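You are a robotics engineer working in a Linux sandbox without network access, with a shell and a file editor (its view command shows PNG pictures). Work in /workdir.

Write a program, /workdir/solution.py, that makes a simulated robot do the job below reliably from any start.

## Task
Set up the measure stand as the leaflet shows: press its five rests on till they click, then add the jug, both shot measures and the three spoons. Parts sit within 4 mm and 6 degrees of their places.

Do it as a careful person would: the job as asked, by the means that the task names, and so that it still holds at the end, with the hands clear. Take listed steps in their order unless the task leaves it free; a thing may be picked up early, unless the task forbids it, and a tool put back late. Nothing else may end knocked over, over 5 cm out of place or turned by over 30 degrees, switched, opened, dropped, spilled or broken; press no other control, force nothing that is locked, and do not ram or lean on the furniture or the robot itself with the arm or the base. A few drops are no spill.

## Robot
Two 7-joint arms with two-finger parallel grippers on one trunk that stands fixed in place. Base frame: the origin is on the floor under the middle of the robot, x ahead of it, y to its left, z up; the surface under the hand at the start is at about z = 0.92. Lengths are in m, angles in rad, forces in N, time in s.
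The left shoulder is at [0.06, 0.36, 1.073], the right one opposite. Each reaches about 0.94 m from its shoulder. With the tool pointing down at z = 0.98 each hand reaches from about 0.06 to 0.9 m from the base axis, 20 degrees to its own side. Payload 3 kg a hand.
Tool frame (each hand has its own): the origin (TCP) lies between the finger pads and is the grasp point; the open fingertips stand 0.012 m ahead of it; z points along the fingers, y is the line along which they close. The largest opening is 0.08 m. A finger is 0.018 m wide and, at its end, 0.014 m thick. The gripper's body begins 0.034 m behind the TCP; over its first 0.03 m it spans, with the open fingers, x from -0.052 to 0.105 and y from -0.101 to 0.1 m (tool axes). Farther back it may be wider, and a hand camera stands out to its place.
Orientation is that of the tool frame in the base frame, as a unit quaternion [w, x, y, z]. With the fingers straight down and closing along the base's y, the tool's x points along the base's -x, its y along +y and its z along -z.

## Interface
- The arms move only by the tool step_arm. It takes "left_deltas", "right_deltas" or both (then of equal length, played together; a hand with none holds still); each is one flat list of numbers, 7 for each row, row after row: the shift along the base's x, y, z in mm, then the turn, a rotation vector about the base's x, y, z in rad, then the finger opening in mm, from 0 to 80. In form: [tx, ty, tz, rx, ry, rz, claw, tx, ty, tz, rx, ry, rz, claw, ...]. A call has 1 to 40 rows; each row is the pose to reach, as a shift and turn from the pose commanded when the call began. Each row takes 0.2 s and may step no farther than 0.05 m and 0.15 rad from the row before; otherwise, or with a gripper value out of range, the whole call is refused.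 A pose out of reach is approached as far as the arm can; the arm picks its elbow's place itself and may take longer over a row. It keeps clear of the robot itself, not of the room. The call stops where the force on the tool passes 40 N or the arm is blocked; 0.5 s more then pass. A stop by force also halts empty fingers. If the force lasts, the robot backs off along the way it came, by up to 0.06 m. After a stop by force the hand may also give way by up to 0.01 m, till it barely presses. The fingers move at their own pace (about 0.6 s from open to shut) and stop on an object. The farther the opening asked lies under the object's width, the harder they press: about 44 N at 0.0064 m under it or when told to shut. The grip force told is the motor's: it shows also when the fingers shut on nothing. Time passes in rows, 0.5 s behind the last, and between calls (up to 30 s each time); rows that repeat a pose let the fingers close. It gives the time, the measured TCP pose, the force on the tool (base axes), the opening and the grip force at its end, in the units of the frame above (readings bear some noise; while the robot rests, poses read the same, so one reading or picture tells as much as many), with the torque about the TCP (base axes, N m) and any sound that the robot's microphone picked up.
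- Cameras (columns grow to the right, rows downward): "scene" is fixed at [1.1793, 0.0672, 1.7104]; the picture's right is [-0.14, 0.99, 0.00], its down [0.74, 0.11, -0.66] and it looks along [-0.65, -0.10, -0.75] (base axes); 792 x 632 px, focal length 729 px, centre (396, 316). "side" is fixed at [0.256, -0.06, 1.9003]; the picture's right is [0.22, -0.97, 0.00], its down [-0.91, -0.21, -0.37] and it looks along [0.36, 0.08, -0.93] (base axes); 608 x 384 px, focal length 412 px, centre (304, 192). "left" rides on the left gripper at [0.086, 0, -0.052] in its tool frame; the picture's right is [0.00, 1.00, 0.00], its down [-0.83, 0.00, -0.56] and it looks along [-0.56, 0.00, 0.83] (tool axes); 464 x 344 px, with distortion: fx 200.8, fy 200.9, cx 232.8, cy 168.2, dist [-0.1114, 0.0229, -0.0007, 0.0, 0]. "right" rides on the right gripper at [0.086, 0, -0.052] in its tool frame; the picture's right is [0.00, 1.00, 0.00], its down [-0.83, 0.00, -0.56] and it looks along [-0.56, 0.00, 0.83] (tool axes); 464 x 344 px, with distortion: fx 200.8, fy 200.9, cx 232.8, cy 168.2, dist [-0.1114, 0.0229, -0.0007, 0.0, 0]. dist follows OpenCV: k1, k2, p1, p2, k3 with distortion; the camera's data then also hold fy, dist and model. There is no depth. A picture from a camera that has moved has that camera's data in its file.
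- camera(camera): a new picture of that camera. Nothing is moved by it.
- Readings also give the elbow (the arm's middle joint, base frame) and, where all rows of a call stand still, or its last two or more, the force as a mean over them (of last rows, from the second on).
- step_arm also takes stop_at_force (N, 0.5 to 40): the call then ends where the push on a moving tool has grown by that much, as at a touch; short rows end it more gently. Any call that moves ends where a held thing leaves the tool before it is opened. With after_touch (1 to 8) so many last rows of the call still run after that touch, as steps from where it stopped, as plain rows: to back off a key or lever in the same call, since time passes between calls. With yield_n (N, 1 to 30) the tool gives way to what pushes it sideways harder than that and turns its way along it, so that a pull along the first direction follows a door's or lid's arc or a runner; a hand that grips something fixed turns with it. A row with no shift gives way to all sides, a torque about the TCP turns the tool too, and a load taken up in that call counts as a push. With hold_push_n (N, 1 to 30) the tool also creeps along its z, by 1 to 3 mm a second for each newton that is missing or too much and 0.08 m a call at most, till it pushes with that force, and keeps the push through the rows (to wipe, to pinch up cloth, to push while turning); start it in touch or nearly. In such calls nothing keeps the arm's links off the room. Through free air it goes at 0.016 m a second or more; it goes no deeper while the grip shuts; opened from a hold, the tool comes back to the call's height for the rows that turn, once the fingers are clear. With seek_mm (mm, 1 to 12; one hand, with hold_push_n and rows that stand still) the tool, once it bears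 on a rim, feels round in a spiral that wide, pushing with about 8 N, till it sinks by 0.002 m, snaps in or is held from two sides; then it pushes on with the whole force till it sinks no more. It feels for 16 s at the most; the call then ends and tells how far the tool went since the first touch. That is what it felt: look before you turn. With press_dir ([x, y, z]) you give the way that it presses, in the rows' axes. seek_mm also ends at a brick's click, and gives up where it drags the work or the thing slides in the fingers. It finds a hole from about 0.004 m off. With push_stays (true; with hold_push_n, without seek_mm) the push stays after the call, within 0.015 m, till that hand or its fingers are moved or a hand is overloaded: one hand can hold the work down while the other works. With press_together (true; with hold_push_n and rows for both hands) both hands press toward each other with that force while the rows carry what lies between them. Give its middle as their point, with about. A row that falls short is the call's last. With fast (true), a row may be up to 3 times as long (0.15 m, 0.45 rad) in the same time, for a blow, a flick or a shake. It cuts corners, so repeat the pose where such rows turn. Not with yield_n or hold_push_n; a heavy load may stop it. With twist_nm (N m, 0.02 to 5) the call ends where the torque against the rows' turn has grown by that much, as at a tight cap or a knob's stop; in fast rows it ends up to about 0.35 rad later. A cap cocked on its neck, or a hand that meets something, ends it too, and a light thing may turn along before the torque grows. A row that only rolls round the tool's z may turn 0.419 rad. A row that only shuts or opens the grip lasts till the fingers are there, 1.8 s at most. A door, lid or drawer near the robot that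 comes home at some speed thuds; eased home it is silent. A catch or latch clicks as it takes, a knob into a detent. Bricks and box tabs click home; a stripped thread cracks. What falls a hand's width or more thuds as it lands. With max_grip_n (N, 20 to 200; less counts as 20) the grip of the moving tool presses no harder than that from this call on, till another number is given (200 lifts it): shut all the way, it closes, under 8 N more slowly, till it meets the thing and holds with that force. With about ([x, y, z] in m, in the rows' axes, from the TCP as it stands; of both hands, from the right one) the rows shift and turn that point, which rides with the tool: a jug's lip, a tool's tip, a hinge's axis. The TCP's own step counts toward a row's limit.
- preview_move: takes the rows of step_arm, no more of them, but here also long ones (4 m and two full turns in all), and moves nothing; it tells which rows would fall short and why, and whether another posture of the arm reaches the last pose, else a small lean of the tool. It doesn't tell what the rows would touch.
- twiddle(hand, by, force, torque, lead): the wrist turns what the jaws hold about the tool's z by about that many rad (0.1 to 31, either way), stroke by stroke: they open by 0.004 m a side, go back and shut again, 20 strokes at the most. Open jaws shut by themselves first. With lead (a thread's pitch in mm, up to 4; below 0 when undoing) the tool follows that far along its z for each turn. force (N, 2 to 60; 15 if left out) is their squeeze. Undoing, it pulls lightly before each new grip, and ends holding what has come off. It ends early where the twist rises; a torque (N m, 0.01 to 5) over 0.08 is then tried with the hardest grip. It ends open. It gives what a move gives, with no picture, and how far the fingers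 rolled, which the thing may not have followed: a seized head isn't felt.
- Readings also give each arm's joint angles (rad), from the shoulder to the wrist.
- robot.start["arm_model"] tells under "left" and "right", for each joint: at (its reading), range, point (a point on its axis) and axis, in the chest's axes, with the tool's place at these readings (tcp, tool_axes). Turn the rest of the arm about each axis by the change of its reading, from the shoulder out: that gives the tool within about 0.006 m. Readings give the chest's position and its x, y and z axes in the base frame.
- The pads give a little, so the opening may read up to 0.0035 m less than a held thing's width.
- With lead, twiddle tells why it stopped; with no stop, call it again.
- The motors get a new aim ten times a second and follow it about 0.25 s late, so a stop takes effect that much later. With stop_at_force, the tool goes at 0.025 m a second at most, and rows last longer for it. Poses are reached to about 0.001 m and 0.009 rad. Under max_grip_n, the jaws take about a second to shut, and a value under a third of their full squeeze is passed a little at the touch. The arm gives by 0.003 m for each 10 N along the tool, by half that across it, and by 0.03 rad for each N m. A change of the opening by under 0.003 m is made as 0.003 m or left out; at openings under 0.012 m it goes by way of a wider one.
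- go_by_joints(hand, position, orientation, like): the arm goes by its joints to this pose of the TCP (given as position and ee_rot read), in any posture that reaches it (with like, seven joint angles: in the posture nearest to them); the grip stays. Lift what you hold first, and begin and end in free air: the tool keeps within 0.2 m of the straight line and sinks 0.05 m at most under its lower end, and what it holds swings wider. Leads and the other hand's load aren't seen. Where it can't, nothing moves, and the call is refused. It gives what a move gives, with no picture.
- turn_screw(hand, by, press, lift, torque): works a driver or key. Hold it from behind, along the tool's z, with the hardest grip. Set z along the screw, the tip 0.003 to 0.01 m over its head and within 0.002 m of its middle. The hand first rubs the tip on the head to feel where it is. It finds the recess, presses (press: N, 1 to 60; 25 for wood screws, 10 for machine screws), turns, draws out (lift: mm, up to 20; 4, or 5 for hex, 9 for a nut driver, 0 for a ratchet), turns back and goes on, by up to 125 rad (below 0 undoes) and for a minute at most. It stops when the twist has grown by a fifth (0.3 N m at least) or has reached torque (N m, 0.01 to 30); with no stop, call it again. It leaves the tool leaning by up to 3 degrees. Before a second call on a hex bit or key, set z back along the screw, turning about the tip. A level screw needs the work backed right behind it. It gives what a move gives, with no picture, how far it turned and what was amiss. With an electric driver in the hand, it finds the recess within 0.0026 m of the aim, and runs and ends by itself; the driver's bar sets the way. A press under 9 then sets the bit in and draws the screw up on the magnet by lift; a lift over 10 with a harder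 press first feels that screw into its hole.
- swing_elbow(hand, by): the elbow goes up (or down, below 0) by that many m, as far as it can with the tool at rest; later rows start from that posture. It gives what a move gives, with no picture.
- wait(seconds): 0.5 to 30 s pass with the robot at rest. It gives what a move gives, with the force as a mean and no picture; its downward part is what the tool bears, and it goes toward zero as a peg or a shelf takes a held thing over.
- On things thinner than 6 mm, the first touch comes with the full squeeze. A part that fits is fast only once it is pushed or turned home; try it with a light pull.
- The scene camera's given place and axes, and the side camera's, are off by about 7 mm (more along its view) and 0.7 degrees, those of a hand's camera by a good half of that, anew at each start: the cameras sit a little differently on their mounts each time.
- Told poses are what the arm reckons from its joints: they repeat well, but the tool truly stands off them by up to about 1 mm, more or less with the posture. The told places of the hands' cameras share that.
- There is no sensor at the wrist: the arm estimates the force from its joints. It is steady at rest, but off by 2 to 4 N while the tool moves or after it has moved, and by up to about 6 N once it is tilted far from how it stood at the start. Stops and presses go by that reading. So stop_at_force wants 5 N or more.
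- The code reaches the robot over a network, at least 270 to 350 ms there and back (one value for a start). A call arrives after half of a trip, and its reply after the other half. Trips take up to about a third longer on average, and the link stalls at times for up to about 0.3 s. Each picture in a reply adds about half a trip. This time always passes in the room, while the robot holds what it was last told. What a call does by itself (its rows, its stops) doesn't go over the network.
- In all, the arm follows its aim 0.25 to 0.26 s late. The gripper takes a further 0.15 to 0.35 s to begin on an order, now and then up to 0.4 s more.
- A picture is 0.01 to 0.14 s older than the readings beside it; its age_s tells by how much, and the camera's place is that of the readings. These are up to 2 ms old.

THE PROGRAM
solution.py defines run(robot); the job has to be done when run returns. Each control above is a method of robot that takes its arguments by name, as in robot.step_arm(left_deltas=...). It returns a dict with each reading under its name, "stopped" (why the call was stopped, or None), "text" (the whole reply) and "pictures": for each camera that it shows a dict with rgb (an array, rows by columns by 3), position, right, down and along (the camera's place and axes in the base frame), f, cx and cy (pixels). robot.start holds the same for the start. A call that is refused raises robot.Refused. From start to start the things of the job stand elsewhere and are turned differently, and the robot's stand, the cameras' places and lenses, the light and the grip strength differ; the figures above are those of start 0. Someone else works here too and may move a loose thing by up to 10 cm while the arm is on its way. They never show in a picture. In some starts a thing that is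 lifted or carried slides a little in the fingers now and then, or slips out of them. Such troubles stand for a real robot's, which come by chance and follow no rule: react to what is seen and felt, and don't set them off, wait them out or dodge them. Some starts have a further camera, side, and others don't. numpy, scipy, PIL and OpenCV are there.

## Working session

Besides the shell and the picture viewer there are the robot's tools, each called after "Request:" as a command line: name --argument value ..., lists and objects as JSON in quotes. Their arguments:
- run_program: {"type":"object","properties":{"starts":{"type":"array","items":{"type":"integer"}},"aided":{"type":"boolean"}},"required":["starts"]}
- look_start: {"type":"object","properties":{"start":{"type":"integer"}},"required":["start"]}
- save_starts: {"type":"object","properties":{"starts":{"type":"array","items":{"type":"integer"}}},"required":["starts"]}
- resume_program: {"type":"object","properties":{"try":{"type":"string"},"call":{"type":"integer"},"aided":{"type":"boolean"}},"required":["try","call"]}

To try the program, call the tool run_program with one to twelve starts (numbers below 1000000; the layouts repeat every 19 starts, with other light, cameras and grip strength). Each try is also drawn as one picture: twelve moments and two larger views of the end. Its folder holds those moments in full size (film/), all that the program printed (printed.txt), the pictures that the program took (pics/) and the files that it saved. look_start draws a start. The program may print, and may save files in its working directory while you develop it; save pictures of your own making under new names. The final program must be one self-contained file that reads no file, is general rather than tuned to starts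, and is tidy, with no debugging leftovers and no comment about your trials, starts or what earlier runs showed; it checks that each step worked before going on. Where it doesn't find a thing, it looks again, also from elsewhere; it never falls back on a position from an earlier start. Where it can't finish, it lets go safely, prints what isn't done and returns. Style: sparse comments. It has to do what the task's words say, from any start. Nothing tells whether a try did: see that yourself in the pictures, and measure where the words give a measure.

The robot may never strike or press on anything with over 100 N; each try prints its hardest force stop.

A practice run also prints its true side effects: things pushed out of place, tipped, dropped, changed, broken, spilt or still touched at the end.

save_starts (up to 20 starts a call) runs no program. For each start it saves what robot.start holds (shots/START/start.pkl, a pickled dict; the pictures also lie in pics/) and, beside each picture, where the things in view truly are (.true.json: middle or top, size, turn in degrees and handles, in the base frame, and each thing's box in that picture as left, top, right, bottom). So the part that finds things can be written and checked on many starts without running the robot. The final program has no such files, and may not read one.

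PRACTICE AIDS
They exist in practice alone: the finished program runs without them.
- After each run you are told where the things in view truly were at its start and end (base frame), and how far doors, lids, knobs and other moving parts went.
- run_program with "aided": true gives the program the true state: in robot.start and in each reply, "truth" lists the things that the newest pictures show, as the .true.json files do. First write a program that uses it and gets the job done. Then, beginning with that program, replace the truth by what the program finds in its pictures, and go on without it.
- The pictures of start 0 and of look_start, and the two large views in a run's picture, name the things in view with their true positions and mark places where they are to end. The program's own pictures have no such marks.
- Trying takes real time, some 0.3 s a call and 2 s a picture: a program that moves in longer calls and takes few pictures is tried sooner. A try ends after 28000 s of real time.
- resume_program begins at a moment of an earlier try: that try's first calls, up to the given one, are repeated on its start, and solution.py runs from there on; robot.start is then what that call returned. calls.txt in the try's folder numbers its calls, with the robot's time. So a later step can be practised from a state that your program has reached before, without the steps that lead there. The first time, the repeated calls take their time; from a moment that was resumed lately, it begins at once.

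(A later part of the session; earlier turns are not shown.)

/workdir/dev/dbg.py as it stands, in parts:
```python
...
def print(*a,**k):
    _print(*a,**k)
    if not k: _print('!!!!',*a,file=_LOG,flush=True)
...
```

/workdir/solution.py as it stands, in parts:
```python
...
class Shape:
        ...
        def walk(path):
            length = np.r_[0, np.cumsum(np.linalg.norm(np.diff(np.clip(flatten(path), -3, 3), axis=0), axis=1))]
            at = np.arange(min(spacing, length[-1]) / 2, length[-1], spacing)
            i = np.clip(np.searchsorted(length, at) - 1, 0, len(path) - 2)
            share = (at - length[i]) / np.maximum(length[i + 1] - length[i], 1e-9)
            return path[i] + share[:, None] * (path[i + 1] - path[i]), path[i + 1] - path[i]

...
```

```bash
cd /workdir && cat src/h_plan.py; sed -n 26,106p src/b_shapes.py; sed -n 127,146p src/b_shapes.py
```

```text
# ---------------------------------------------------------------- planning

@dataclasses.dataclass
class Plan:
    """A hold is the tool's pose in the part's frame. The part is let go at the goal and settles at
    the outcome; with no goal it is only shoved there. The lead is a shift of the tool in its own frame."""
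    cost: float
    part: Part
    arm: Arm
    hold: np.ndarray
    width: float
    opening: float
    goal: np.ndarray
    outcome: np.ndarray
    final: bool = False
    on_top: bool = False
    lead: tuple = (0, 0, 0)


def cheapest(plans):
    return sorted(plans, key=lambda plan: plan.cost)


class Planner:
    """Finds ways to bring a part nearer to its place, among the things in a space.

    arms are (arm, penalty) pairs; nothing is put down near the points to avoid.
    """

    def __init__(self, space, stand, board, arms, avoid=()):
        self.space, self.stand, self.board, self.arms, self.avoid = space, stand, board, arms, avoid

    def hindrance(self, arm, poses, gaps, steepest):
        """What speaks against each of these tool poses; infinite where it cannot be taken."""
        lean, twist = tilt_of(poses @ DOWN), np.abs(arm.twist(poses))
        cost = 2 * lean + twist / 4 + 4 * np.maximum(twist - 2.2, 0) + 12 * np.maximum(arm.stretch(poses) - 0.88, 0)
        cost += 15 * np.maximum(0.42 - arm.elbow_room(poses), 0)
        cost[~arm.reaches(poses) | (lean > steepest * DEG) | (twist > 2.7) | (arm.elbow_room(poses) < 0.34)] = np.inf
        cost[self.space.room(arm.wrist(poses)[:, None], 25) < 0.075] = np.inf
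        failures = sum((np.linalg.norm((poses - bad)[:, :3, 3], axis=1) < 0.012)
                       & (np.linalg.norm((poses - bad)[:, :3, :3], axis=(1, 2)) < 0.3) for bad in arm.shunned)
        cost += np.where(failures < 3, 1.5 * failures, np.inf)
        fingers = np.vstack([finger_points(gap) for gap in gaps])
        for points, steps in ((fingers, ((2, 1.6, 1), (1, 1.4, 2), (0, 1.2, 3), (0, 0, np.inf))),
                              (BODY, ((4, 5, 1), (2, 3, np.inf)))):
            doubtful = np.flatnonzero(np.isfinite(cost))
            for margin, room, penalty in steps:
                if len(doubtful):
                    doubtful = doubtful[self.space.room_at(poses[doubtful], points, margin) < room * MM]
                    cost[doubtful] += penalty
        return cost

    def holds(self, part, pose, families):
        """Those of these grips that can be taken, as plans without a goal, best first."""
        found = []
        for grips, (arm, penalty) in itertools.product(families, self.arms):
            costs = np.max([self.hindrance(arm, pose @ shift(lead) @ grips.poses, (grips.width, grips.opening), 60)
                            for lead in {(0, 0, 0), tuple(grips.lead)}], 0) + grips.costs + penalty
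            free = np.flatnonzero(costs < np.inf)
            found += [Plan(costs[i], part, arm, grips.poses[i], grips.width, grips.opening, None, pose,
                           lead=grips.lead @ grips.poses[i][:3, :3])
                      for i in free[part.clear_of_palm(grips.poses[free])]]
        return cheapest(found)

    def picks(self, part, pose, exact=False):
        return self.holds(part, pose, [grips for grips in part.grips(pose[2, :3]) if grips.exact or not exact])

    def tamps(self, part, pose):
        """Ways to bring the fingertips just over a rest's top."""
        top = (0, 0, part.shape.corners[:, 2].max() / MM)
        return self.holds(part, pose, [Grips([(top, -Z, X)], 14, 14, (-5,), (0,))])

    def best_goals(self, picks, goals_for, steepest, final):
        """The best plan for each of the best few outcomes; on the table, one for each spot and sixth of a turn."""
        found, wanted = {}, 1 if final else 5
        for plan in picks[:600]:
            if len(found) >= wanted and plan.cost > cheapest(found.values())[wanted - 1].cost:
                break
            for goals, outcomes, extra in goals_for(plan.hold):
                hindrance = self.hindrance(plan.arm, goals @ plan.hold, (plan.width, plan.opening), steepest)
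                costs = plan.cost + extra + hindrance
                for i in np.flatnonzero(costs < np.inf):
                    kind = 0 if final else i // 4
                    if kind not in found or costs[i] < found[kind].cost:
                        found[kind] = dataclasses.replace(plan, cost=costs[i], goal=goals[i],
                                                          outcome=outcomes[i], final=final)
        return cheapest(found.values())

    def finals(self, part, pose):
        """Transfers straight to the part's place; a spoon rights itself there if it is let go a little rolled."""
        places = self.stand @ part.place @ np.array(part.likenesses())

        def goals_for(hold):
            for roll in both_ways(0, 7 * DEG * (part.name in SPOONS)):
                goals = places @ turn(Y * roll, part.shape.pivot)
                yield goals, places, np.abs(yaw_of(goals @ hold @ DOWN)) / 2 + 5 * abs(roll)

        picks = [] if part.may_be_rolled(pose) else self.picks(part, pose, True)
        return self.best_goals(picks, goals_for, 22 if part.clicks else 35, True)

    def free_spots(self, part, pose):
        """Roomy spots on the table near the part, which both hands reach if possible."""
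        free = cv2.distanceTransform((self.space.heights == 0).astype(np.uint8), cv2.DIST_L2, 5) * CELL
        grid = np.array([(x, y, 0) for x in np.arange(-0.36, -0.1, 0.02) for y in np.arange(-0.3, 0.45, 0.02)])
        spots = apply(self.stand, grid)
        room = np.minimum(free[cell(spots)], grid[:, 0] - FRONT_EDGE) - min(part.shape.radius, 0.1)
        cost = np.linalg.norm(spots - part.middle(pose), axis=1) * 6 + np.maximum(0.09 - room, 0) * 60
        for arm, _ in self.arms:
            reach = np.linalg.norm((spots - arm.shoulder)[:, :2], axis=1)
            cost += np.maximum(reach - 0.68, 0) * 20 + np.maximum(0.4 - reach, 0) * 30
        for point in self.avoid:
            cost += np.maximum(0.2 - np.linalg.norm(spots - point, axis=1), 0) * 60
        cost[room < 0.02] = np.inf
        chosen = []
        for i in np.argsort(cost):
            if cost[i] < np.inf and len(chosen) < 4 and all(np.linalg.norm(spots[i] - s) > 0.07 for s in chosen):
                chosen.append(spots[i])
        return chosen

    def to_table(self, part, pose, picks, up, basin):
        """Transfers to a free spot, where the part settles with this direction of it up."""
        spots = self.free_spots(part, pose)
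        if not spots:
            return []
        level = swing(pose[:3, :3] @ up, Z) @ pose
        leans = np.unique(np.minimum(np.array([0, 0.5, 0.85, 1]) * basin, np.arccos(np.clip(up @ pose[2, :3], -1, 1))))
        yaws = wrap(np.arange(24) * np.pi / 12)
        places = np.array([shift(spot) @ turn(Z * yaw) for spot in spots for yaw in yaws])
        extra = np.array([rank + abs(yaw) / 3 for rank in range(len(spots)) for yaw in yaws])
        outcomes = places @ part.laid(level, part.shape.middle)

        def goals_for(hold):
            axis = unit(np.cross((level @ hold)[:3, 2], -Z))
            options = []
            for lean in leans:
                rest = part.laid(turn(axis * lean) @ level, part.shape.middle)
                tool, tilt = rest @ hold, tilt_of(rest @ hold @ DOWN)
                drop = max(0.004 - apply(tool, BODY)[:, 2].min(), 0)
                if tilt < 74 * DEG and drop < 0.001 + 0.025 * (lean > 1):
                    options.append((2 * tilt + 5 * lean ** 2 + 100 * drop, lean, drop, shift(Z * drop) @ rest))
            for _, lean, drop, rest in sorted(options, key=first)[:2]:
                yield places @ rest, outcomes, extra + 5 * lean ** 2 + 100 * drop

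        return self.best_goals(picks, goals_for, 75, False)

    def stand_ups(self, part, pose, picks=None):
        return self.to_table(part, pose, picks or self.picks(part, pose), part.lies[0][2, :3], part.basins[0])

    def lay_downs(self, part, pose, picks=None):
        """Transfers to a free spot that leave a part which is not upright on its nearest side."""
        if pose[2, 2] > 0.8:
            return []
        ups = [pose[2, :3] * part.sides]
        if np.linalg.norm(ups[0]) < 0.3:
            ups = [way * part.sides for way in (X, -X, Y, -Y, -Z) if way @ part.sides]
        picks = picks or self.picks(part, pose)
        return cheapest(plan for up in ups for plan in self.to_table(part, pose, picks, unit(up), part.basins[1]))

    def perches(self, part, pose):
        """Transfers that lay a face-down spoon over a peg of the parts board, so that its handle juts out."""
        if not part.face_down(pose) or self.board is None:
            return []
        goals = np.array([self.board @ shift(0.003, y * MM, BOARD_TOP * MM) @ turn(Z * yaw * DEG) @ part.odd_lies[0]
                          for y in BOARD_PEGS for yaw in (90, 75, 105, 60)])
        elsewhere = np.linalg.norm((goals - pose)[:, :3, 3], axis=1) > 0.01
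        goals = goals[elsewhere & (self.space.room_at(goals, part.skin, 2) > -5 * MM)]
        return self.best_goals(self.picks(part, pose), lambda hold: [(goals, goals, 0)], 40, False)

    def moves(self, part, pose, picks=None):
        """Transfers to a free spot, however the part comes to lie there."""
        picks = picks or self.picks(part, pose)
        return (self.stand_ups(part, pose, picks) or self.lay_downs(part, pose, picks)
                or self.to_table(part, pose, picks, pose[2, :3], 0))

    def escapes(self, part, pose, angles, rough=False):
        """Those of these directions that bring the part clear of what it lies against, as (cost, way, outcome)."""
        points = apply(pose, part.skin)
        points[:, 2] += max(TABLE - points[:, 2].min(), 0)
        for way in (turn(Z * angle)[:3, 0] for angle in angles):
            outcome = shift(way * 0.02) @ pose
            caught = [np.mean(self.space.room((points + way * d)[:, None], 0) < -0.003)
                      for d in (0, 0.006, 0.015, 0.025)]
            if rough:
                yield 10 * max(caught) + np.random.uniform(0, 2), way, outcome
            elif max(caught) <= caught[0]:
                yield from ((plan.cost, way, outcome) for plan in self.picks(part, outcome)[:1])

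    def shoves(self, part, pose, rough=False):
        """Pushes with one of the fingers, which straddle the part; rough ones merely stir it."""
        found, points, middle = [], apply(pose, part.skin), part.middle(pose)
        top = max(points[:, 2].max(), TABLE + np.ptp(points[:, 2]))
        angles = [angle for angle in np.arange(24) * np.pi / 12 if np.ptp(points @ turn(Z * angle)[:3, 0]) < 0.072]
        for prospect, way, outcome in self.escapes(part, pose, angles, rough):
            along, angle = (points - middle) @ way, np.arctan2(way[1], way[0])
            opening = np.ptp(along) + 0.008
            for (arm, penalty), aside, flip in itertools.product(self.arms, (0, 0.006, -0.006), (1, -1)):
                centre = middle + way * (along.min() + along.max()) / 2 + np.cross(Z, way) * aside
                path = np.array([tool_pose(centre + way * d, angle + flip * np.pi / 2) for d in np.arange(5) * 0.006])
                room = min(self.space.room_at(path[:1] if rough else path, finger_points(opening), 1).min() - 0.003,
                           self.space.room_at(path, BODY, 3).min() - 0.004)
                start = shift(-Z * room) @ path[0]
                overlap = top - (start[2, 3] - 0.012)
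                if overlap > 0.004 and arm.reaches(start) and abs(arm.twist(start)) < 2.5:
                    cost = penalty + abs(arm.twist(start)) / 4 + 50 * abs(aside) + 60 * opening
                    cost -= 200 * min(overlap, 0.01)
                    found.append(Plan(prospect + cost, part, arm, inv(pose) @ start, opening, opening, None, outcome))
        return cheapest(found)

    def drags(self, part, pose):
        """Pulls with one fingertip pressed on the part, or into its bowl."""
        found, points, spot = [], apply(pose, part.skin), apply(pose, part.shape.pivot)
        spot[2] = points[np.linalg.norm((points - spot)[:, :2], axis=1) < 0.012, 2].max()
        angles = np.arange(12) * np.pi / 6
        lines = [turn(Z * angle)[:3, 0] @ pose[:3, :3] for angle in angles]
        seats = [(apply(inv(pose), spot) / MM + 27 * line, -pose[2, :3], line) for line in lines]
        plans = self.holds(part, pose, [Grips(seats, 40, 40, (3,), both_ways(0, 18, 32))])[:20]
        for (prospect, _, outcome), plan in itertools.product(self.escapes(part, pose, angles if plans else []), plans):
            cost = plan.cost + prospect + self.hindrance(plan.arm, outcome[None] @ plan.hold, (plan.opening,), 60)[0]
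            if cost < np.inf:
                hold = shift(pose[2, :3] * 0.008) @ plan.hold
                found.append(dataclasses.replace(plan, cost=cost, hold=hold, outcome=outcome, on_top=True))
        return cheapest(found)

    def stirs(self, part, pose):
        return self.shoves(part, pose, True)

    def advances(self, part, pose):
        """The most direct step that is known to lead on, if there is one."""
        for plan in self.finals(part, pose):
            return [plan]
        for step, onward in ((self.stand_ups, self.finals), (self.lay_downs, self.stand_ups),
                             (self.perches, self.stand_ups)):
            for plan in step(part, pose)[:14]:
                if onward(part, plan.outcome):
                    return [plan]
        return []


            i = np.clip(np.searchsorted(length, at) - 1, 0, len(path) - 2)
            share = (at - length[i]) / np.maximum(length[i + 1] - length[i], 1e-9)
            return path[i] + share[:, None] * (path[i + 1] - path[i]), path[i + 1] - path[i]

        hulls, found = [], []
        for solid in self.solids:
            flat = flatten(solid)
            ring = cv2.convexHull(flat.astype(np.float32), returnPoints=False)[:, 0]
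            ring = np.r_[ring, ring[0]]
            outward = unit(np.diff(flat[ring], axis=0))[:, ::-1] * [1, -1]
            hulls.append((outward, (outward * flat[ring[:-1]]).sum(1)))
            found.append(walk(solid[ring]))
        owner = np.concatenate([np.full(len(p), i) for i, (p, _) in enumerate(found)])
        points, tangents = (np.vstack(a) for a in zip(*found))
        if len(hulls) > 1:
            normals = unit(flatten(points + 1e-3 * tangents) - flatten(points))[:, ::-1] * [1, -1]
            beside = flatten(points) + normals * 0.8 / FOCAL
            free = np.ones(len(points), bool)
            for i, (outward, limit) in enumerate(hulls):
                free &= (owner == i) | ((beside @ outward.T - limit).max(1) > 0)
            points, tangents = points[free], tangents[free]
        signs = np.ones(len(points))
        eye = inv(relative)[:3, 3]
        for wire, facing, sign in self.wires:
            if unit(eye - wire.mean(0)) @ facing > 0.15:
                more = walk(wire)
                points, tangents = np.vstack([points, more[0]]), np.vstack([tangents, more[1]])
                signs = np.r_[signs, np.full(len(more[0]), sign)]
        return points, tangents, signs


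def loop(points, facing=Z, sign=0):
    return np.vstack([points[::-1], points[-1:]]), facing, sign


def finger_solids(gap):
    """The fingers in the tool frame."""
    half = gap / MM / 2
    finger = [np.vstack([box((-9, 9), (half, half + 14), (12,)), box((-9, 9), (half, half + 15), (-6,))]),
              np.vstack([box((-9, 9), (half + 7, half + 15), (-4,)),
                         box((-10.5, 10.5), (half + 8, half + 26.5), (-28,))]),
              box((-10.5, 10.5), (half, half + 26.5), (-24, -40))]
    return finger + [solid * [1, -1, 1] for solid in finger]


def fork_shape():
    corners = ((3, 24.3), (8.3, 24.3), (10.3, 37.9), (8.3, 37.9), (3, 30.8))
    prong = np.array([(x, y, z) for x, z in corners for y in (-2.9, 2.9)]) * MM
    return Shape([lathe([(8.45, 0), (8.45, 24.3)], n=24), prong, prong * [-1, 1, 1]], colour="brass")


def handle_rest_shape():
    blocks = (((-41.8, 41.8), 27.3), ((-14, 14), 33.9), ((33.2, 41.8), 33.9), ((-41.8, -33.2), 33.9))
    return Shape([box(xs, (-7, 7), (0, top)) for xs, top in blocks], colour="black")


def cup_shape(radius, height):
    return Shape([lathe([(radius, 0), (radius, height)])], [loop(circle(radius - 3.1, height))], "black")


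def measure_shape(height):
    return Shape([lathe([(18.35, 0), (18.35, height)])], [loop(circle(17.9, height))])


def spoon_shape(radius, depth, length):
    bowl = lathe([(radius * np.sin(a), depth * (1 - np.cos(a))) for a in np.linspace(0.2, np.pi / 2, 6)], n=28)
    return Shape([bowl, box((-7.3, 7.3), (radius - 1, length), (depth - 1.4, depth))],
                 [loop(circle(radius - 1, depth))])


def bar_spoon_shape():
    """Its origin is the middle of the shaft."""
    def rod(radius, start, end, n):
        return lathe([(radius, start), (radius, end)], n=n)[:, [0, 2, 1]]

    bowl = np.vstack([circle(14 * np.sin(a), 1 - 8.5 * np.cos(a), 0, -116, 21 * np.sin(a), 28)
                      for a in np.linspace(0.2, np.pi / 2, 4)])
    return Shape([bowl, rod(1.8, -96, 136, 8), rod(12.8, 134.8, 136.8, 24)],
                 [loop(circle(13.3, 1, 0, -116, 20.3))], "glitter")


def stand_shape():
    wires = [loop(circle(3.05, PEG_TOP, x, y, n=16), Z, -1) for x, y in PEGS]
    for x, y, r in RINGS.values():
        wires += [loop(circle(r - 0.25, PEG_TOP, x, y, n=64), Z, 1), loop(circle(r + 3.15, PEG_TOP, x, y, n=64), Z, -1)]
    return Shape([box((-67.2, 67.2), (-164.6, 164.6), (0, STAND_TOP - 0.4))], wires, "dark")


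def ring_solids(x, y, radius):
    inner, outer = (circle(r, PEG_TOP, x, y, n=20) for r in (radius, radius + 3.3))
    return list(np.stack([inner, outer, np.roll(inner, 1, 0), np.roll(outer, 1, 0)], 1))


STAND = stand_shape()
STAND_BULK = [box((-67.5, 67.5), (-165, 165), (0, STAND_TOP)), *(circle(3, PEG_TOP, *peg) for peg in PEGS),
              *(solid for ring in RINGS.values() for solid in ring_solids(*ring))]
BOARD_TOP, BOARD_PEGS = 8, (135, 90, 35, -25, -73, -137)
BOARD = Shape([box((-25, 25), (-155, 155), (0, BOARD_TOP))], glass=[circle(3, 12, 0, y) for y in BOARD_PEGS])
BOARD_FACE = Shape([box((-25, 25), (-155, 155), (BOARD_TOP - 0.1, BOARD_TOP))], colour="beech")
```

```bash
cd /workdir && python3 - <<'E'
import ast,re,collections
s=open('solution.py').read(); t=ast.parse(s)
names=[n.name for n in ast.walk(t) if isinstance(n,(ast.FunctionDef,ast.ClassDef))]+[x.id for n in t.body if isinstance(n,ast.Assign) for x in ast.walk(n.targets[0]) if isinstance(x,ast.Name)]
print([n for n in names if len(re.findall(r'\b'+n+r'\b',s))<2 and n!='__init__'], len(s.splitlines()))
E
cp solution.py dev/final_028.py; rm -rf dev/src_028; cp -r src dev/src_028; tail -5 solution.py
```

```text
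['run'] 2183
            job.park(arm)
        except Trouble as trouble:
            print(f"While clearing the {arm.hand} hand: {trouble}")
    left = [part.name for part in job.parts if not part.done]
    print("Not done: " + ", ".join(left) if left else "The stand is set up.")
```

Request:
run_program --starts '[157,158,159,160,161,162,163,164,165,166,167,168]'

```text
start 157: the program ran to its end; ended at 1050 s after 638 calls; force stops 0; side effects: none; picture: runs/028_start157/film.png
truly, at the start (base frame, m): walnut measure stand middle [0.636, 0.002, 0.931], turned -90.0 degrees; measuring jug middle [0.548, 0.472, 0.974], turned 176.0 degrees; double shot measure middle [0.456, 0.124, 0.958], turned -116.0 degrees; single shot measure middle [0.77, 0.313, 0.933], turned 115.0 degrees; measuring tablespoon middle [0.636, 0.261, 0.925], turned -101.0 degrees; measuring teaspoon middle [0.481, 0.26, 0.923], turned -92.0 degrees; bar spoon middle [0.543, -0.028, 0.932], turned -89.0 degrees; brass fork rest middle [0.462, 0.01, 0.947], turned -90.0 degrees; brass fork rest middle [0.498, -0.194, 0.928], turned -2.0 degrees; large spoon cup middle [0.441, -0.076, 0.937], turned -73.0 degrees; small spoon cup middle [0.462, -0.15, 0.939], turned -90.0 degrees; notched handle rest middle [0.425, -0.262, 0.932], turned -174.0 degrees; cocktail strainer middle [0.644, -0.288, 0.927], turned -82.0 degrees; shaker lid middle [0.835, -0.315, 1.07], turned -90.0 degrees; ice tongs middle [0.508, -0.415, 0.931], turned -87.0 degrees; narrow parts board middle [0.462, -0.125, 0.926], turned -90.0 degrees
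truly, at the end (base frame, m): walnut measure stand middle [0.637, 0.004, 0.931], turned -90.0 degrees; measuring jug middle [0.653, 0.133, 0.988], turned -90.0 degrees; double shot measure middle [0.677, 0.029, 0.972], turned -50.0 degrees; single shot measure middle [0.629, -0.008, 0.947], turned 85.0 degrees; measuring tablespoon middle [0.676, -0.095, 0.954], turned -89.0 degrees; measuring teaspoon middle [0.629, -0.097, 0.957], turned -89.0 degrees; bar spoon middle [0.585, 0.003, 0.963], turned -90.0 degrees; brass fork rest middle [0.585, 0.094, 0.953], turned -90.0 degrees; brass fork rest middle [0.585, -0.056, 0.953], turned 90.0 degrees; large spoon cup middle [0.675, -0.131, 0.943], turned -163.0 degrees; small spoon cup middle [0.628, -0.131, 0.945], turned -156.0 degrees; notched handle rest middle [0.651, -0.071, 0.951], turned 91.0 degrees; mixing glass middle [0.585, -0.63, 0.985], turned -90.0 degrees; ice tongs middle [0.508, -0.415, 0.931], turned -87.0 degrees; lemon half middle [0.565, 0.726, 0.932], turned -90.0 degrees; lemon half middle [0.535, 0.777, 0.932], turned 50.0 degrees
truly, parts that move: syrup pump slides from 0 (shut) to 20 (open) mm: -0 at the start, -0 to -0 on the way, -0 at the end
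The stand is set up.

start 158: the program ran to its end; ended at 835 s after 525 calls; force stops 0; side effects: none; picture: runs/028_start158/film.png
truly, at the start (base frame, m): walnut measure stand middle [0.736, 0.052, 0.931], turned -90.0 degrees; measuring jug middle [0.589, 0.472, 0.974], turned 145.0 degrees; double shot measure middle [0.574, 0.13, 0.958], turned -102.0 degrees; single shot measure middle [0.741, 0.47, 0.933], turned 14.0 degrees; measuring tablespoon middle [0.76, 0.282, 0.925], turned -70.0 degrees; measuring teaspoon middle [0.607, 0.32, 0.923], turned -77.0 degrees; bar spoon middle [0.64, 0.039, 0.932], turned -95.0 degrees; brass fork rest middle [0.558, 0.067, 0.947], turned -90.0 degrees; brass fork rest middle [0.532, 0.015, 0.936], turned 141.0 degrees; large spoon cup middle [0.558, -0.033, 0.937], turned -90.0 degrees; small spoon cup middle [0.559, -0.093, 0.939], turned -90.0 degrees; notched handle rest middle [0.559, -0.173, 0.945], turned 0.0 degrees; narrow parts board middle [0.559, -0.068, 0.926], turned -90.0 degrees; cocktail strainer middle [0.744, -0.239, 0.927], turned -82.0 degrees; ice tongs middle [0.608, -0.365, 0.931], turned -87.0 degrees; shaker lid middle [0.935, -0.265, 1.07], turned -90.0 degrees
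truly, at the end (base frame, m): walnut measure stand middle [0.736, 0.053, 0.931], turned -90.0 degrees; measuring jug middle [0.753, 0.181, 0.988], turned -90.0 degrees; double shot measure middle [0.775, 0.077, 0.972], turned -29.0 degrees; single shot measure middle [0.728, 0.042, 0.947], turned 8.0 degrees; measuring tablespoon middle [0.774, -0.047, 0.954], turned -89.0 degrees; measuring teaspoon middle [0.727, -0.047, 0.957], turned -90.0 degrees; bar spoon middle [0.684, 0.053, 0.963], turned -90.0 degrees; brass fork rest middle [0.683, -0.007, 0.953], turned -90.0 degrees; brass fork rest middle [0.684, 0.143, 0.953], turned 90.0 degrees; large spoon cup middle [0.772, -0.082, 0.943], turned -161.0 degrees; small spoon cup middle [0.725, -0.082, 0.945], turned -154.0 degrees; notched handle rest middle [0.749, -0.022, 0.951], turned -90.0 degrees; mixing glass middle [0.685, -0.58, 0.985], turned -90.0 degrees; ice tongs middle [0.608, -0.365, 0.931], turned -87.0 degrees
truly, parts that move: syrup pump slides from 0 (shut) to 20 (open) mm: -0 at the start, -0 to -0 on the way, -0 at the end
The stand is set up.

start 159: the program ran to its end; ended at 981 s after 595 calls; force stops 0; side effects: none; picture: runs/028_start159/film.png
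truly, at the start (base frame, m): walnut measure stand middle [0.636, -0.148, 0.931], turned -90.0 degrees; measuring jug middle [0.567, 0.234, 0.974], turned -148.0 degrees; double shot measure middle [0.46, -0.044, 0.958], turned -85.0 degrees; single shot measure middle [0.761, 0.167, 0.933], turned -20.0 degrees; measuring tablespoon middle [0.582, 0.076, 0.925], turned -86.0 degrees; measuring teaspoon middle [0.476, 0.054, 0.923], turned -88.0 degrees; bar spoon middle [0.535, -0.157, 0.932], turned -93.0 degrees; brass fork rest middle [0.486, -0.105, 0.928], turned 54.0 degrees; brass fork rest middle [0.462, -0.183, 0.947], turned -93.0 degrees; large spoon cup middle [0.46, -0.237, 0.937], turned -93.0 degrees; small spoon cup middle [0.457, -0.297, 0.939], turned -93.0 degrees; notched handle rest middle [0.473, -0.382, 0.935], turned -33.0 degrees; vodka bottle cap middle [0.862, 0.125, 1.196], turned -82.0 degrees; apple liqueur bottle cap middle [0.856, 0.245, 1.161], turned -94.0 degrees; narrow parts board middle [0.458, -0.272, 0.926], turned -93.0 degrees; vodka bottle middle [0.862, 0.125, 1.061], turned -82.0 degrees
truly, at the end (base frame, m): walnut measure stand middle [0.636, -0.148, 0.931], turned -90.0 degrees; measuring jug middle [0.652, -0.02, 0.988], turned -90.0 degrees; double shot measure middle [0.677, -0.124, 0.972], turned -159.0 degrees; single shot measure middle [0.627, -0.16, 0.947], turned -89.0 degrees; measuring tablespoon middle [0.675, -0.248, 0.954], turned -88.0 degrees; measuring teaspoon middle [0.627, -0.248, 0.957], turned -89.0 degrees; bar spoon middle [0.585, -0.15, 0.963], turned -90.0 degrees; brass fork rest middle [0.585, -0.208, 0.953], turned -89.0 degrees; brass fork rest middle [0.584, -0.058, 0.953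], turned -90.0 degrees; large spoon cup middle [0.674, -0.283, 0.943], turned -141.0 degrees; small spoon cup middle [0.627, -0.283, 0.945], turned -142.0 degrees; notched handle rest middle [0.65, -0.223, 0.951], turned 90.0 degrees; ice tongs middle [0.508, -0.565, 0.931], turned -87.0 degrees; side plate middle [0.565, 0.61, 0.93], turned -90.0 degrees; mixing glass middle [0.585, -0.78, 0.985], turned -90.0 degrees; narrow parts board middle [0.458, -0.272, 0.926], turned -93.0 degrees
The stand is set up.

start 160: the program ran to its end; ended at 1302 s after 801 calls; force stops 0; side effects: none; picture: runs/028_start160/film.png
truly, at the start (base frame, m): walnut measure stand middle [0.736, 0.052, 0.931], turned -90.0 degrees; measuring jug middle [0.761, 0.442, 0.974], turned -47.0 degrees; double shot measure middle [0.569, 0.134, 0.958], turned -95.0 degrees; single shot measure middle [0.565, 0.417, 0.933], turned 15.0 degrees; measuring tablespoon middle [0.682, 0.276, 0.925], turned -86.0 degrees; measuring teaspoon middle [0.608, 0.328, 0.923], turned -92.0 degrees; bar spoon middle [0.639, 0.032, 0.932], turned -93.0 degrees; brass fork rest middle [0.52, -0.228, 0.928], turned 154.0 degrees; brass fork rest middle [0.562, 0.015, 0.947], turned -90.0 degrees; large spoon cup middle [0.562, -0.04, 0.937], turned -90.0 degrees; small spoon cup middle [0.562, -0.1, 0.939], turned -90.0 degrees; notched handle rest middle [0.591, -0.173, 0.934], turned 0.0 degrees; narrow parts board middle [0.562, -0.075, 0.926], turned -90.0 degrees; ice tongs middle [0.608, -0.365, 0.931], turned -87.0 degrees; cocktail strainer middle [0.744, -0.238, 0.927], turned -82.0 degrees; shaker lid middle [0.935, -0.265, 1.07], turned -90.0 degrees
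truly, at the end (base frame, m): walnut measure stand middle [0.737, 0.051, 0.931], turned -90.0 degrees; measuring jug middle [0.752, 0.179, 0.988], turned -90.0 degrees; double shot measure middle [0.776, 0.076, 0.972], turned -23.0 degrees; single shot measure middle [0.729, 0.04, 0.947], turned 50.0 degrees; measuring tablespoon middle [0.775, -0.049, 0.954], turned -89.0 degrees; measuring teaspoon middle [0.728, -0.05, 0.957], turned -90.0 degrees; bar spoon middle [0.685, 0.051, 0.963], turned -90.0 degrees; brass fork rest middle [0.684, -0.009, 0.953], turned -89.0 degrees; brass fork rest middle [0.685, 0.141, 0.953], turned 90.0 degrees; large spoon cup middle [0.773, -0.084, 0.943], turned -151.0 degrees; small spoon cup middle [0.726, -0.084, 0.945], turned -152.0 degrees; notched handle rest middle [0.75, -0.024, 0.951], turned -90.0 degrees; mixing glass middle [0.685, -0.58, 0.985], turned -90.0 degrees; ice tongs middle [0.608, -0.365, 0.931], turned -87.0 degrees
truly, parts that move: syrup pump slides from 0 (shut) to 20 (open) mm: -0 at the start, -0 to -0 on the way, -0 at the end
The fork rest: it slipped out of the fingers
The fork rest: it slipped out of the fingers
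The fork rest: it slid in the fingers
The fork rest: it slipped out of the fingers
The single measure: the left arm fell short
The stand is set up.

start 161: the program ran to its end; ended at 1030 s after 607 calls; force stops 0; side effects: none; picture: runs/028_start161/film.png
truly, at the start (base frame, m): walnut measure stand middle [0.636, -0.148, 0.931], turned -90.0 degrees; measuring jug middle [0.714, 0.278, 0.974], turned 64.0 degrees; double shot measure middle [0.474, -0.058, 0.958], turned -104.0 degrees; single shot measure middle [0.475, 0.224, 0.933], turned 90.0 degrees; measuring tablespoon middle [0.615, 0.103, 0.925], turned -63.0 degrees; measuring teaspoon middle [0.515, 0.098, 0.923], turned -75.0 degrees; bar spoon middle [0.528, -0.135, 0.932], turned -89.0 degrees; brass fork rest middle [0.434, -0.113, 0.936], turned -159.0 degrees; brass fork rest middle [0.452, -0.164, 0.947], turned -90.0 degrees; large spoon cup middle [0.452, -0.219, 0.937], turned -90.0 degrees; small spoon cup middle [0.452, -0.279, 0.939], turned -90.0 degrees; notched handle rest middle [0.453, -0.359, 0.945], turned 0.0 degrees; vodka bottle cap middle [0.862, 0.125, 1.196], turned -82.0 degrees; apple liqueur bottle cap middle [0.856, 0.245, 1.161], turned -94.0 degrees; vodka bottle middle [0.862, 0.125, 1.061], turned -82.0 degrees; apple liqueur bottle middle [0.856, 0.245, 1.044], turned -94.0 degrees
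truly, at the end (base frame, m): walnut measure stand middle [0.632, -0.156, 0.931], turned -91.0 degrees; measuring jug middle [0.652, -0.029, 0.988], turned -91.0 degrees; double shot measure middle [0.672, -0.133, 0.972], turned 176.0 degrees; single shot measure middle [0.623, -0.168, 0.947], turned 36.0 degrees; measuring tablespoon middle [0.668, -0.254, 0.954], turned -92.0 degrees; measuring teaspoon middle [0.621, -0.254, 0.957], turned -92.0 degrees; bar spoon middle [0.579, -0.155, 0.963], turned -91.0 degrees; brass fork rest middle [0.578, -0.214, 0.953], turned 89.0 degrees; brass fork rest middle [0.582, -0.064, 0.953], turned -91.0 degrees; large spoon cup middle [0.666, -0.292, 0.943], turned -135.0 degrees; small spoon cup middle [0.619, -0.29, 0.945], turned -134.0 degrees; notched handle rest middle [0.644, -0.231, 0.951], turned -92.0 degrees; ice tongs middle [0.508, -0.565, 0.931], turned -87.0 degrees; lemon half middle [0.565, 0.576, 0.932], turned -90.0 degrees; side plate middle [0.565, 0.61, 0.93], turned -90.0 degrees; lemon half middle [0.595, 0.627, 0.932], turned -20.0 degrees
truly, parts that move: syrup pump slides from 0 (shut) to 20 (open) mm: -0 at the start, -0 to -0 on the way, -0 at the end
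The bar spoon: the fingers missed it
The stand is set up.

start 162: the program ran to its end; ended at 1007 s after 615 calls; force stops 0; side effects: none; picture: runs/028_start162/film.png
truly, at the start (base frame, m): walnut measure stand middle [0.636, -0.098, 0.931], turned -90.0 degrees; measuring jug middle [0.611, 0.405, 0.974], turned -141.0 degrees; double shot measure middle [0.464, -0.018, 0.958], turned -105.0 degrees; single shot measure middle [0.735, 0.159, 0.933], turned 86.0 degrees; measuring tablespoon middle [0.642, 0.184, 0.925], turned -57.0 degrees; measuring teaspoon middle [0.502, 0.143, 0.923], turned -80.0 degrees; bar spoon middle [0.534, -0.157, 0.932], turned -92.0 degrees; brass fork rest middle [0.476, -0.081, 0.936], turned -136.0 degrees; brass fork rest middle [0.462, -0.135, 0.947], turned -90.0 degrees; large spoon cup middle [0.462, -0.19, 0.937], turned -90.0 degrees; small spoon cup middle [0.462, -0.273, 0.939], turned -76.0 degrees; notched handle rest middle [0.489, -0.367, 0.935], turned 0.0 degrees; narrow parts board middle [0.462, -0.225, 0.926], turned -90.0 degrees; cocktail strainer middle [0.644, -0.388, 0.927], turned -82.0 degrees; shaker lid middle [0.835, -0.415, 1.07], turned -90.0 degrees; measure stand leaflet middle [0.812, -0.1, 1.053], turned -90.0 degrees
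truly, at the end (base frame, m): walnut measure stand middle [0.635, -0.097, 0.931], turned -90.0 degrees; measuring jug middle [0.652, 0.031, 0.988], turned -90.0 degrees; double shot measure middle [0.675, -0.072, 0.972], turned -179.0 degrees; single shot measure middle [0.628, -0.109, 0.947], turned 71.0 degrees; measuring tablespoon middle [0.672, -0.197, 0.954], turned -88.0 degrees; measuring teaspoon middle [0.624, -0.197, 0.957], turned -90.0 degrees; bar spoon middle [0.584, -0.1, 0.963], turned -90.0 degrees; brass fork rest middle [0.583, -0.157, 0.953], turned 90.0 degrees; brass fork rest middle [0.583, -0.007, 0.953], turned -90.0 degrees; large spoon cup middle [0.671, -0.232, 0.943], turned -163.0 degrees; small spoon cup middle [0.624, -0.232, 0.945], turned -138.0 degrees; notched handle rest middle [0.648, -0.172, 0.951], turned -90.0 degrees; ice tongs middle [0.508, -0.515, 0.931], turned -87.0 degrees; lemon half middle [0.535, 0.677, 0.932], turned 50.0 degrees; lemon half middle [0.565, 0.626, 0.932], turned -90.0 degrees; side plate middle [0.565, 0.66, 0.93], turned -90.0 degrees
truly, parts that move: syrup pump slides from 0 (shut) to 20 (open) mm: -0 at the start, -0 to -0 on the way, -0 at the end
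The fork rest: it slipped out of the fingers
The bar spoon: it slid in the fingers
The stand is set up.

start 163: the program ran to its end; ended at 1404 s after 814 calls; force stops 0; side effects: none; picture: runs/028_start163/film.png
truly, at the start (base frame, m): walnut measure stand middle [0.736, -0.098, 0.931], turned -90.0 degrees; measuring jug middle [0.76, 0.426, 0.974], turned -18.0 degrees; double shot measure middle [0.566, 0.004, 0.958], turned -101.0 degrees; single shot measure middle [0.835, 0.251, 0.933], turned 31.0 degrees; measuring tablespoon middle [0.758, 0.129, 0.925], turned -74.0 degrees; measuring teaspoon middle [0.676, 0.177, 0.923], turned -95.0 degrees; bar spoon middle [0.635, -0.095, 0.932], turned -95.0 degrees; brass fork rest middle [0.53, -0.302, 0.928], turned 135.0 degrees; brass fork rest middle [0.529, -0.126, 0.928], turned -170.0 degrees; large spoon cup middle [0.566, -0.192, 0.937], turned -90.0 degrees; small spoon cup middle [0.567, -0.252, 0.939], turned -90.0 degrees; notched handle rest middle [0.567, -0.332, 0.945], turned 0.0 degrees; narrow parts board middle [0.566, -0.227, 0.926], turned -90.0 degrees; ice tongs middle [0.608, -0.515, 0.931], turned -87.0 degrees; apple liqueur bottle cap middle [0.956, 0.295, 1.161], turned -94.0 degrees; vodka bottle cap middle [0.962, 0.175, 1.196], turned -82.0 degrees
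truly, at the end (base frame, m): walnut measure stand middle [0.74, -0.098, 0.931], turned -90.0 degrees; measuring jug middle [0.755, 0.029, 0.988], turned -89.0 degrees; double shot measure middle [0.779, -0.073, 0.972], turned -166.0 degrees; single shot measure middle [0.732, -0.109, 0.947], turned 15.0 degrees; measuring tablespoon middle [0.779, -0.196, 0.954], turned -88.0 degrees; measuring teaspoon middle [0.731, -0.197, 0.957], turned -90.0 degrees; bar spoon middle [0.688, -0.1, 0.963], turned -89.0 degrees; brass fork rest middle [0.687, -0.008, 0.953], turned -90.0 degrees; brass fork rest middle [0.688, -0.158, 0.953], turned 92.0 degrees; large spoon cup middle [0.778, -0.232, 0.943], turned -164.0 degrees; small spoon cup middle [0.731, -0.233, 0.945], turned -132.0 degrees; notched handle rest middle [0.754, -0.173, 0.951], turned -90.0 degrees; ice tongs middle [0.608, -0.515, 0.931], turned -87.0 degrees; lemon half middle [0.635, 0.677, 0.932], turned 50.0 degrees; lemon half middle [0.665, 0.626, 0.932], turned -90.0 degrees; side plate middle [0.665, 0.66, 0.93], turned -90.0 degrees
truly, parts that move: syrup pump slides from 0 (shut) to 20 (open) mm: -0 at the start, -0 to -0 on the way, -0 at the end
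The fork rest: it slipped out of the fingers
The stand is set up.

start 164: the program ran to its end; ended at 943 s after 564 calls; force stops 0; side effects: none; picture: runs/028_start164/film.png
truly, at the start (base frame, m): walnut measure stand middle [0.686, -0.048, 0.931], turned -90.0 degrees; measuring jug middle [0.668, 0.35, 0.974], turned 113.0 degrees; double shot measure middle [0.516, 0.024, 0.958], turned -93.0 degrees; single shot measure middle [0.712, 0.208, 0.933], turned -167.0 degrees; measuring tablespoon middle [0.647, 0.178, 0.925], turned -87.0 degrees; measuring teaspoon middle [0.516, 0.162, 0.923], turned -47.0 degrees; bar spoon middle [0.584, -0.076, 0.932], turned -89.0 degrees; brass fork rest middle [0.509, -0.041, 0.947], turned -92.0 degrees; brass fork rest middle [0.535, -0.311, 0.928], turned -11.0 degrees; large spoon cup middle [0.505, -0.141, 0.937], turned -92.0 degrees; small spoon cup middle [0.503, -0.201, 0.939], turned -92.0 degrees; notched handle rest middle [0.501, -0.281, 0.945], turned -2.0 degrees; narrow parts board middle [0.504, -0.176, 0.926], turned -92.0 degrees; cocktail strainer middle [0.694, -0.338, 0.927], turned -82.0 degrees; ice tongs middle [0.558, -0.465, 0.931], turned -87.0 degrees; shaker lid middle [0.885, -0.365, 1.07], turned -90.0 degrees
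truly, at the end (base frame, m): walnut measure stand middle [0.686, -0.049, 0.931], turned -90.0 degrees; measuring jug middle [0.703, 0.079, 0.988], turned -90.0 degrees; double shot measure middle [0.727, -0.025, 0.972], turned -170.0 degrees; single shot measure middle [0.678, -0.061, 0.947], turned -171.0 degrees; measuring tablespoon middle [0.723, -0.147, 0.954], turned -88.0 degrees; measuring teaspoon middle [0.677, -0.149, 0.957], turned -89.0 degrees; bar spoon middle [0.635, -0.05, 0.963], turned -90.0 degrees; brass fork rest middle [0.634, -0.109, 0.953], turned -90.0 degrees; brass fork rest middle [0.633, 0.041, 0.953], turned -90.0 degrees; large spoon cup middle [0.724, -0.184, 0.943], turned 179.0 degrees; small spoon cup middle [0.677, -0.184, 0.945], turned -157.0 degrees; notched handle rest middle [0.7, -0.124, 0.951], turned -90.0 degrees; ice tongs middle [0.558, -0.465, 0.931], turned -87.0 degrees; mixing glass middle [0.635, -0.68, 0.985], turned -90.0 degrees; side plate middle [0.615, 0.71, 0.93], turned -90.0 degrees
The stand is set up.

start 165: the program ran to its end; ended at 1076 s after 644 calls; force stops 0; side effects: none; picture: runs/028_start165/film.png
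truly, at the start (base frame, m): walnut measure stand middle [0.686, -0.048, 0.931], turned -90.0 degrees; measuring jug middle [0.537, 0.364, 0.974], turned -33.0 degrees; double shot measure middle [0.511, 0.058, 0.958], turned -72.0 degrees; single shot measure middle [0.742, 0.274, 0.933], turned 56.0 degrees; measuring tablespoon middle [0.623, 0.179, 0.925], turned -81.0 degrees; measuring teaspoon middle [0.5, 0.187, 0.923], turned -73.0 degrees; bar spoon middle [0.596, -0.062, 0.932], turned -92.0 degrees; brass fork rest middle [0.52, -0.003, 0.928], turned -32.0 degrees; brass fork rest middle [0.524, -0.091, 0.936], turned 46.0 degrees; large spoon cup middle [0.506, -0.144, 0.937], turned -91.0 degrees; small spoon cup middle [0.506, -0.204, 0.939], turned -91.0 degrees; notched handle rest middle [0.505, -0.284, 0.945], turned -1.0 degrees; vodka bottle cap middle [0.912, 0.225, 1.196], turned -82.0 degrees; apple liqueur bottle cap middle [0.906, 0.345, 1.161], turned -94.0 degrees; narrow parts board middle [0.506, -0.179, 0.926], turned -91.0 degrees; cocktail strainer middle [0.694, -0.338, 0.927], turned -82.0 degrees
truly, at the end (base frame, m): walnut measure stand middle [0.687, -0.047, 0.931], turned -90.0 degrees; measuring jug middle [0.703, 0.082, 0.988], turned -90.0 degrees; double shot measure middle [0.727, -0.021, 0.972], turned -151.0 degrees; single shot measure middle [0.679, -0.057, 0.947], turned 43.0 degrees; measuring tablespoon middle [0.725, -0.146, 0.954], turned -88.0 degrees; measuring teaspoon middle [0.678, -0.146, 0.957], turned -90.0 degrees; bar spoon middle [0.636, -0.05, 0.963], turned -90.0 degrees; brass fork rest middle [0.635, 0.043, 0.953], turned -90.0 degrees; brass fork rest middle [0.635, -0.107, 0.953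], turned -89.0 degrees; large spoon cup middle [0.724, -0.182, 0.943], turned -151.0 degrees; small spoon cup middle [0.677, -0.182, 0.945], turned -147.0 degrees; notched handle rest middle [0.7, -0.122, 0.951], turned -90.0 degrees; ice tongs middle [0.558, -0.465, 0.931], turned -87.0 degrees; mixing glass middle [0.635, -0.68, 0.985], turned -90.0 degrees; lemon half middle [0.615, 0.676, 0.932], turned -90.0 degrees; lemon half middle [0.585, 0.727, 0.932], turned 50.0 degrees
The bar spoon: it slid in the fingers
The single measure: it is not where it was
The stand is set up.

start 166: the program ran to its end; ended at 1090 s after 693 calls; force stops 1, the hardest at 40 N; side effects: none; picture: runs/028_start166/film.png
truly, at the start (base frame, m): walnut measure stand middle [0.636, 0.052, 0.931], turned -90.0 degrees; measuring jug middle [0.525, 0.552, 0.974], turned 35.0 degrees; double shot measure middle [0.468, 0.149, 0.958], turned -77.0 degrees; single shot measure middle [0.772, 0.313, 0.933], turned -88.0 degrees; measuring tablespoon middle [0.663, 0.333, 0.925], turned -50.0 degrees; measuring teaspoon middle [0.521, 0.319, 0.923], turned -114.0 degrees; bar spoon middle [0.54, 0.039, 0.932], turned -95.0 degrees; brass fork rest middle [0.51, 0.097, 0.928], turned -151.0 degrees; brass fork rest middle [0.403, 0.139, 0.928], turned 0.0 degrees; large spoon cup middle [0.496, -0.141, 0.935], turned -19.0 degrees; small spoon cup middle [0.43, -0.145, 0.936], turned 99.0 degrees; notched handle rest middle [0.459, -0.245, 0.931], turned -88.0 degrees; shaker lid middle [0.835, -0.265, 1.07], turned -90.0 degrees; cocktail strainer middle [0.644, -0.239, 0.927], turned -82.0 degrees; cocktail shaker middle [0.835, -0.265, 0.988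], turned -90.0 degrees; narrow parts board middle [0.462, -0.075, 0.926], turned -90.0 degrees
truly, at the end (base frame, m): walnut measure stand middle [0.636, 0.052, 0.931], turned -90.0 degrees; measuring jug middle [0.651, 0.181, 0.988], turned -90.0 degrees; double shot measure middle [0.677, 0.078, 0.972], turned -20.0 degrees; single shot measure middle [0.629, 0.041, 0.947], turned -110.0 degrees; measuring tablespoon middle [0.675, -0.048, 0.954], turned -89.0 degrees; measuring teaspoon middle [0.627, -0.049, 0.957], turned -89.0 degrees; bar spoon middle [0.584, 0.051, 0.963], turned -90.0 degrees; brass fork rest middle [0.584, -0.008, 0.953], turned -90.0 degrees; brass fork rest middle [0.584, 0.142, 0.953], turned 90.0 degrees; large spoon cup middle [0.673, -0.083, 0.943], turned -30.0 degrees; small spoon cup middle [0.626, -0.083, 0.945], turned 93.0 degrees; notched handle rest middle [0.65, -0.023, 0.951], turned -90.0 degrees; mixing glass middle [0.585, -0.58, 0.985], turned -90.0 degrees; ice tongs middle [0.508, -0.365, 0.931], turned -87.0 degrees; lemon half middle [0.565, 0.775, 0.932], turned -90.0 degrees; lemon half middle [0.535, 0.827, 0.932], turned 50.0 degrees
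truly, parts that move: syrup pump slides from 0 (shut) to 20 (open) mm: -0 at the start, -0 to -0 on the way, -0 at the end
The stand is set up.

start 167: the program ran to its end; ended at 846 s after 508 calls; force stops 0; side effects: none; picture: runs/028_start167/film.png
truly, at the start (base frame, m): walnut measure stand middle [0.686, -0.098, 0.931], turned -90.0 degrees; measuring jug middle [0.752, 0.29, 0.974], turned 3.0 degrees; double shot measure middle [0.505, 0.017, 0.958], turned -119.0 degrees; single shot measure middle [0.708, 0.17, 0.933], turned -127.0 degrees; measuring tablespoon middle [0.645, 0.137, 0.925], turned -91.0 degrees; measuring teaspoon middle [0.582, 0.165, 0.923], turned -85.0 degrees; bar spoon middle [0.593, -0.123, 0.932], turned -93.0 degrees; brass fork rest middle [0.512, -0.09, 0.947], turned -90.0 degrees; brass fork rest middle [0.512, -0.135, 0.947], turned -90.0 degrees; large spoon cup middle [0.498, -0.328, 0.937], turned -79.0 degrees; small spoon cup middle [0.512, -0.25, 0.939], turned -90.0 degrees; notched handle rest middle [0.481, -0.383, 0.933], turned -151.0 degrees; narrow parts board middle [0.512, -0.225, 0.926], turned -90.0 degrees; ice tongs middle [0.558, -0.515, 0.931], turned -87.0 degrees; cocktail strainer middle [0.694, -0.388, 0.927], turned -82.0 degrees; vodka bottle cap middle [0.912, 0.175, 1.196], turned -82.0 degrees
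truly, at the end (base frame, m): walnut measure stand middle [0.685, -0.096, 0.931], turned -90.0 degrees; measuring jug middle [0.702, 0.032, 0.988], turned -90.0 degrees; double shot measure middle [0.724, -0.071, 0.972], turned 165.0 degrees; single shot measure middle [0.678, -0.108, 0.947], turned 155.0 degrees; measuring tablespoon middle [0.723, -0.196, 0.954], turned -89.0 degrees; measuring teaspoon middle [0.674, -0.196, 0.957], turned -90.0 degrees; bar spoon middle [0.633, -0.096, 0.963], turned -90.0 degrees; brass fork rest middle [0.633, -0.006, 0.953], turned -90.0 degrees; brass fork rest middle [0.633, -0.156, 0.953], turned -90.0 degrees; large spoon cup middle [0.722, -0.231, 0.943], turned -139.0 degrees; small spoon cup middle [0.675, -0.231, 0.945], turned -141.0 degrees; notched handle rest middle [0.698, -0.171, 0.951], turned 90.0 degrees; ice tongs middle [0.558, -0.515, 0.931], turned -87.0 degrees; lemon half middle [0.585, 0.677, 0.932], turned 50.0 degrees; lemon half middle [0.615, 0.626, 0.932], turned -90.0 degrees; side plate middle [0.615, 0.66, 0.93], turned -90.0 degrees
truly, parts that move: syrup pump slides from 0 (shut) to 20 (open) mm: -0 at the start, -0 to -0 on the way, -0 at the end
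The stand is set up.

start 168: the program ran to its end; ended at 1123 s after 689 calls; force stops 0; side effects: none; picture: runs/028_start168/film.png
truly, at the start (base frame, m): walnut measure stand middle [0.686, 0.002, 0.931], turned -90.0 degrees; measuring jug middle [0.669, 0.468, 0.974], turned 34.0 degrees; double shot measure middle [0.507, 0.091, 0.958], turned -93.0 degrees; single shot measure middle [0.75, 0.332, 0.933], turned -162.0 degrees; measuring tablespoon middle [0.67, 0.28, 0.925], turned -69.0 degrees; measuring teaspoon middle [0.567, 0.213, 0.923], turned -69.0 degrees; bar spoon middle [0.579, -0.002, 0.932], turned -88.0 degrees; brass fork rest middle [0.512, 0.01, 0.947], turned -90.0 degrees; brass fork rest middle [0.512, -0.035, 0.947], turned -90.0 degrees; large spoon cup middle [0.512, -0.09, 0.937], turned -90.0 degrees; small spoon cup middle [0.512, -0.15, 0.939], turned -90.0 degrees; notched handle rest middle [0.479, -0.215, 0.934], turned 180.0 degrees; cocktail strainer middle [0.694, -0.288, 0.927], turned -82.0 degrees; ice tongs middle [0.558, -0.415, 0.931], turned -87.0 degrees; shaker lid middle [0.885, -0.315, 1.07], turned -90.0 degrees; narrow parts board middle [0.512, -0.125, 0.926], turned -90.0 degrees
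truly, at the end (base frame, m): walnut measure stand middle [0.686, 0.002, 0.931], turned -90.0 degrees; measuring jug middle [0.703, 0.13, 0.988], turned -90.0 degrees; double shot measure middle [0.726, 0.028, 0.972], turned -21.0 degrees; single shot measure middle [0.678, -0.01, 0.947], turned -164.0 degrees; measuring tablespoon middle [0.724, -0.099, 0.954], turned -89.0 degrees; measuring teaspoon middle [0.677, -0.097, 0.957], turned -90.0 degrees; bar spoon middle [0.634, 0.002, 0.963], turned -90.0 degrees; brass fork rest middle [0.634, 0.092, 0.953], turned -90.0 degrees; brass fork rest middle [0.634, -0.058, 0.953], turned -90.0 degrees; large spoon cup middle [0.723, -0.133, 0.943], turned -153.0 degrees; small spoon cup middle [0.676, -0.133, 0.945], turned -151.0 degrees; notched handle rest middle [0.699, -0.073, 0.951], turned -90.0 degrees; ice tongs middle [0.558, -0.415, 0.931], turned -87.0 degrees; mixing glass middle [0.635, -0.63, 0.985], turned -90.0 degrees; lemon half middle [0.615, 0.726, 0.932], turned -90.0 degrees; lemon half middle [0.585, 0.777, 0.932], turned 50.0 degrees
truly, parts that move: syrup pump slides from 0 (shut) to 20 (open) mm: -0 at the start, -0 to -0 on the way, -0 at the end
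The handle rest: it is not where it was
The handle rest: it slipped out of the fingers
The tablespoon: it slipped out of the fingers
The tablespoon: it slipped out of the fingers
The stand is set up.
```

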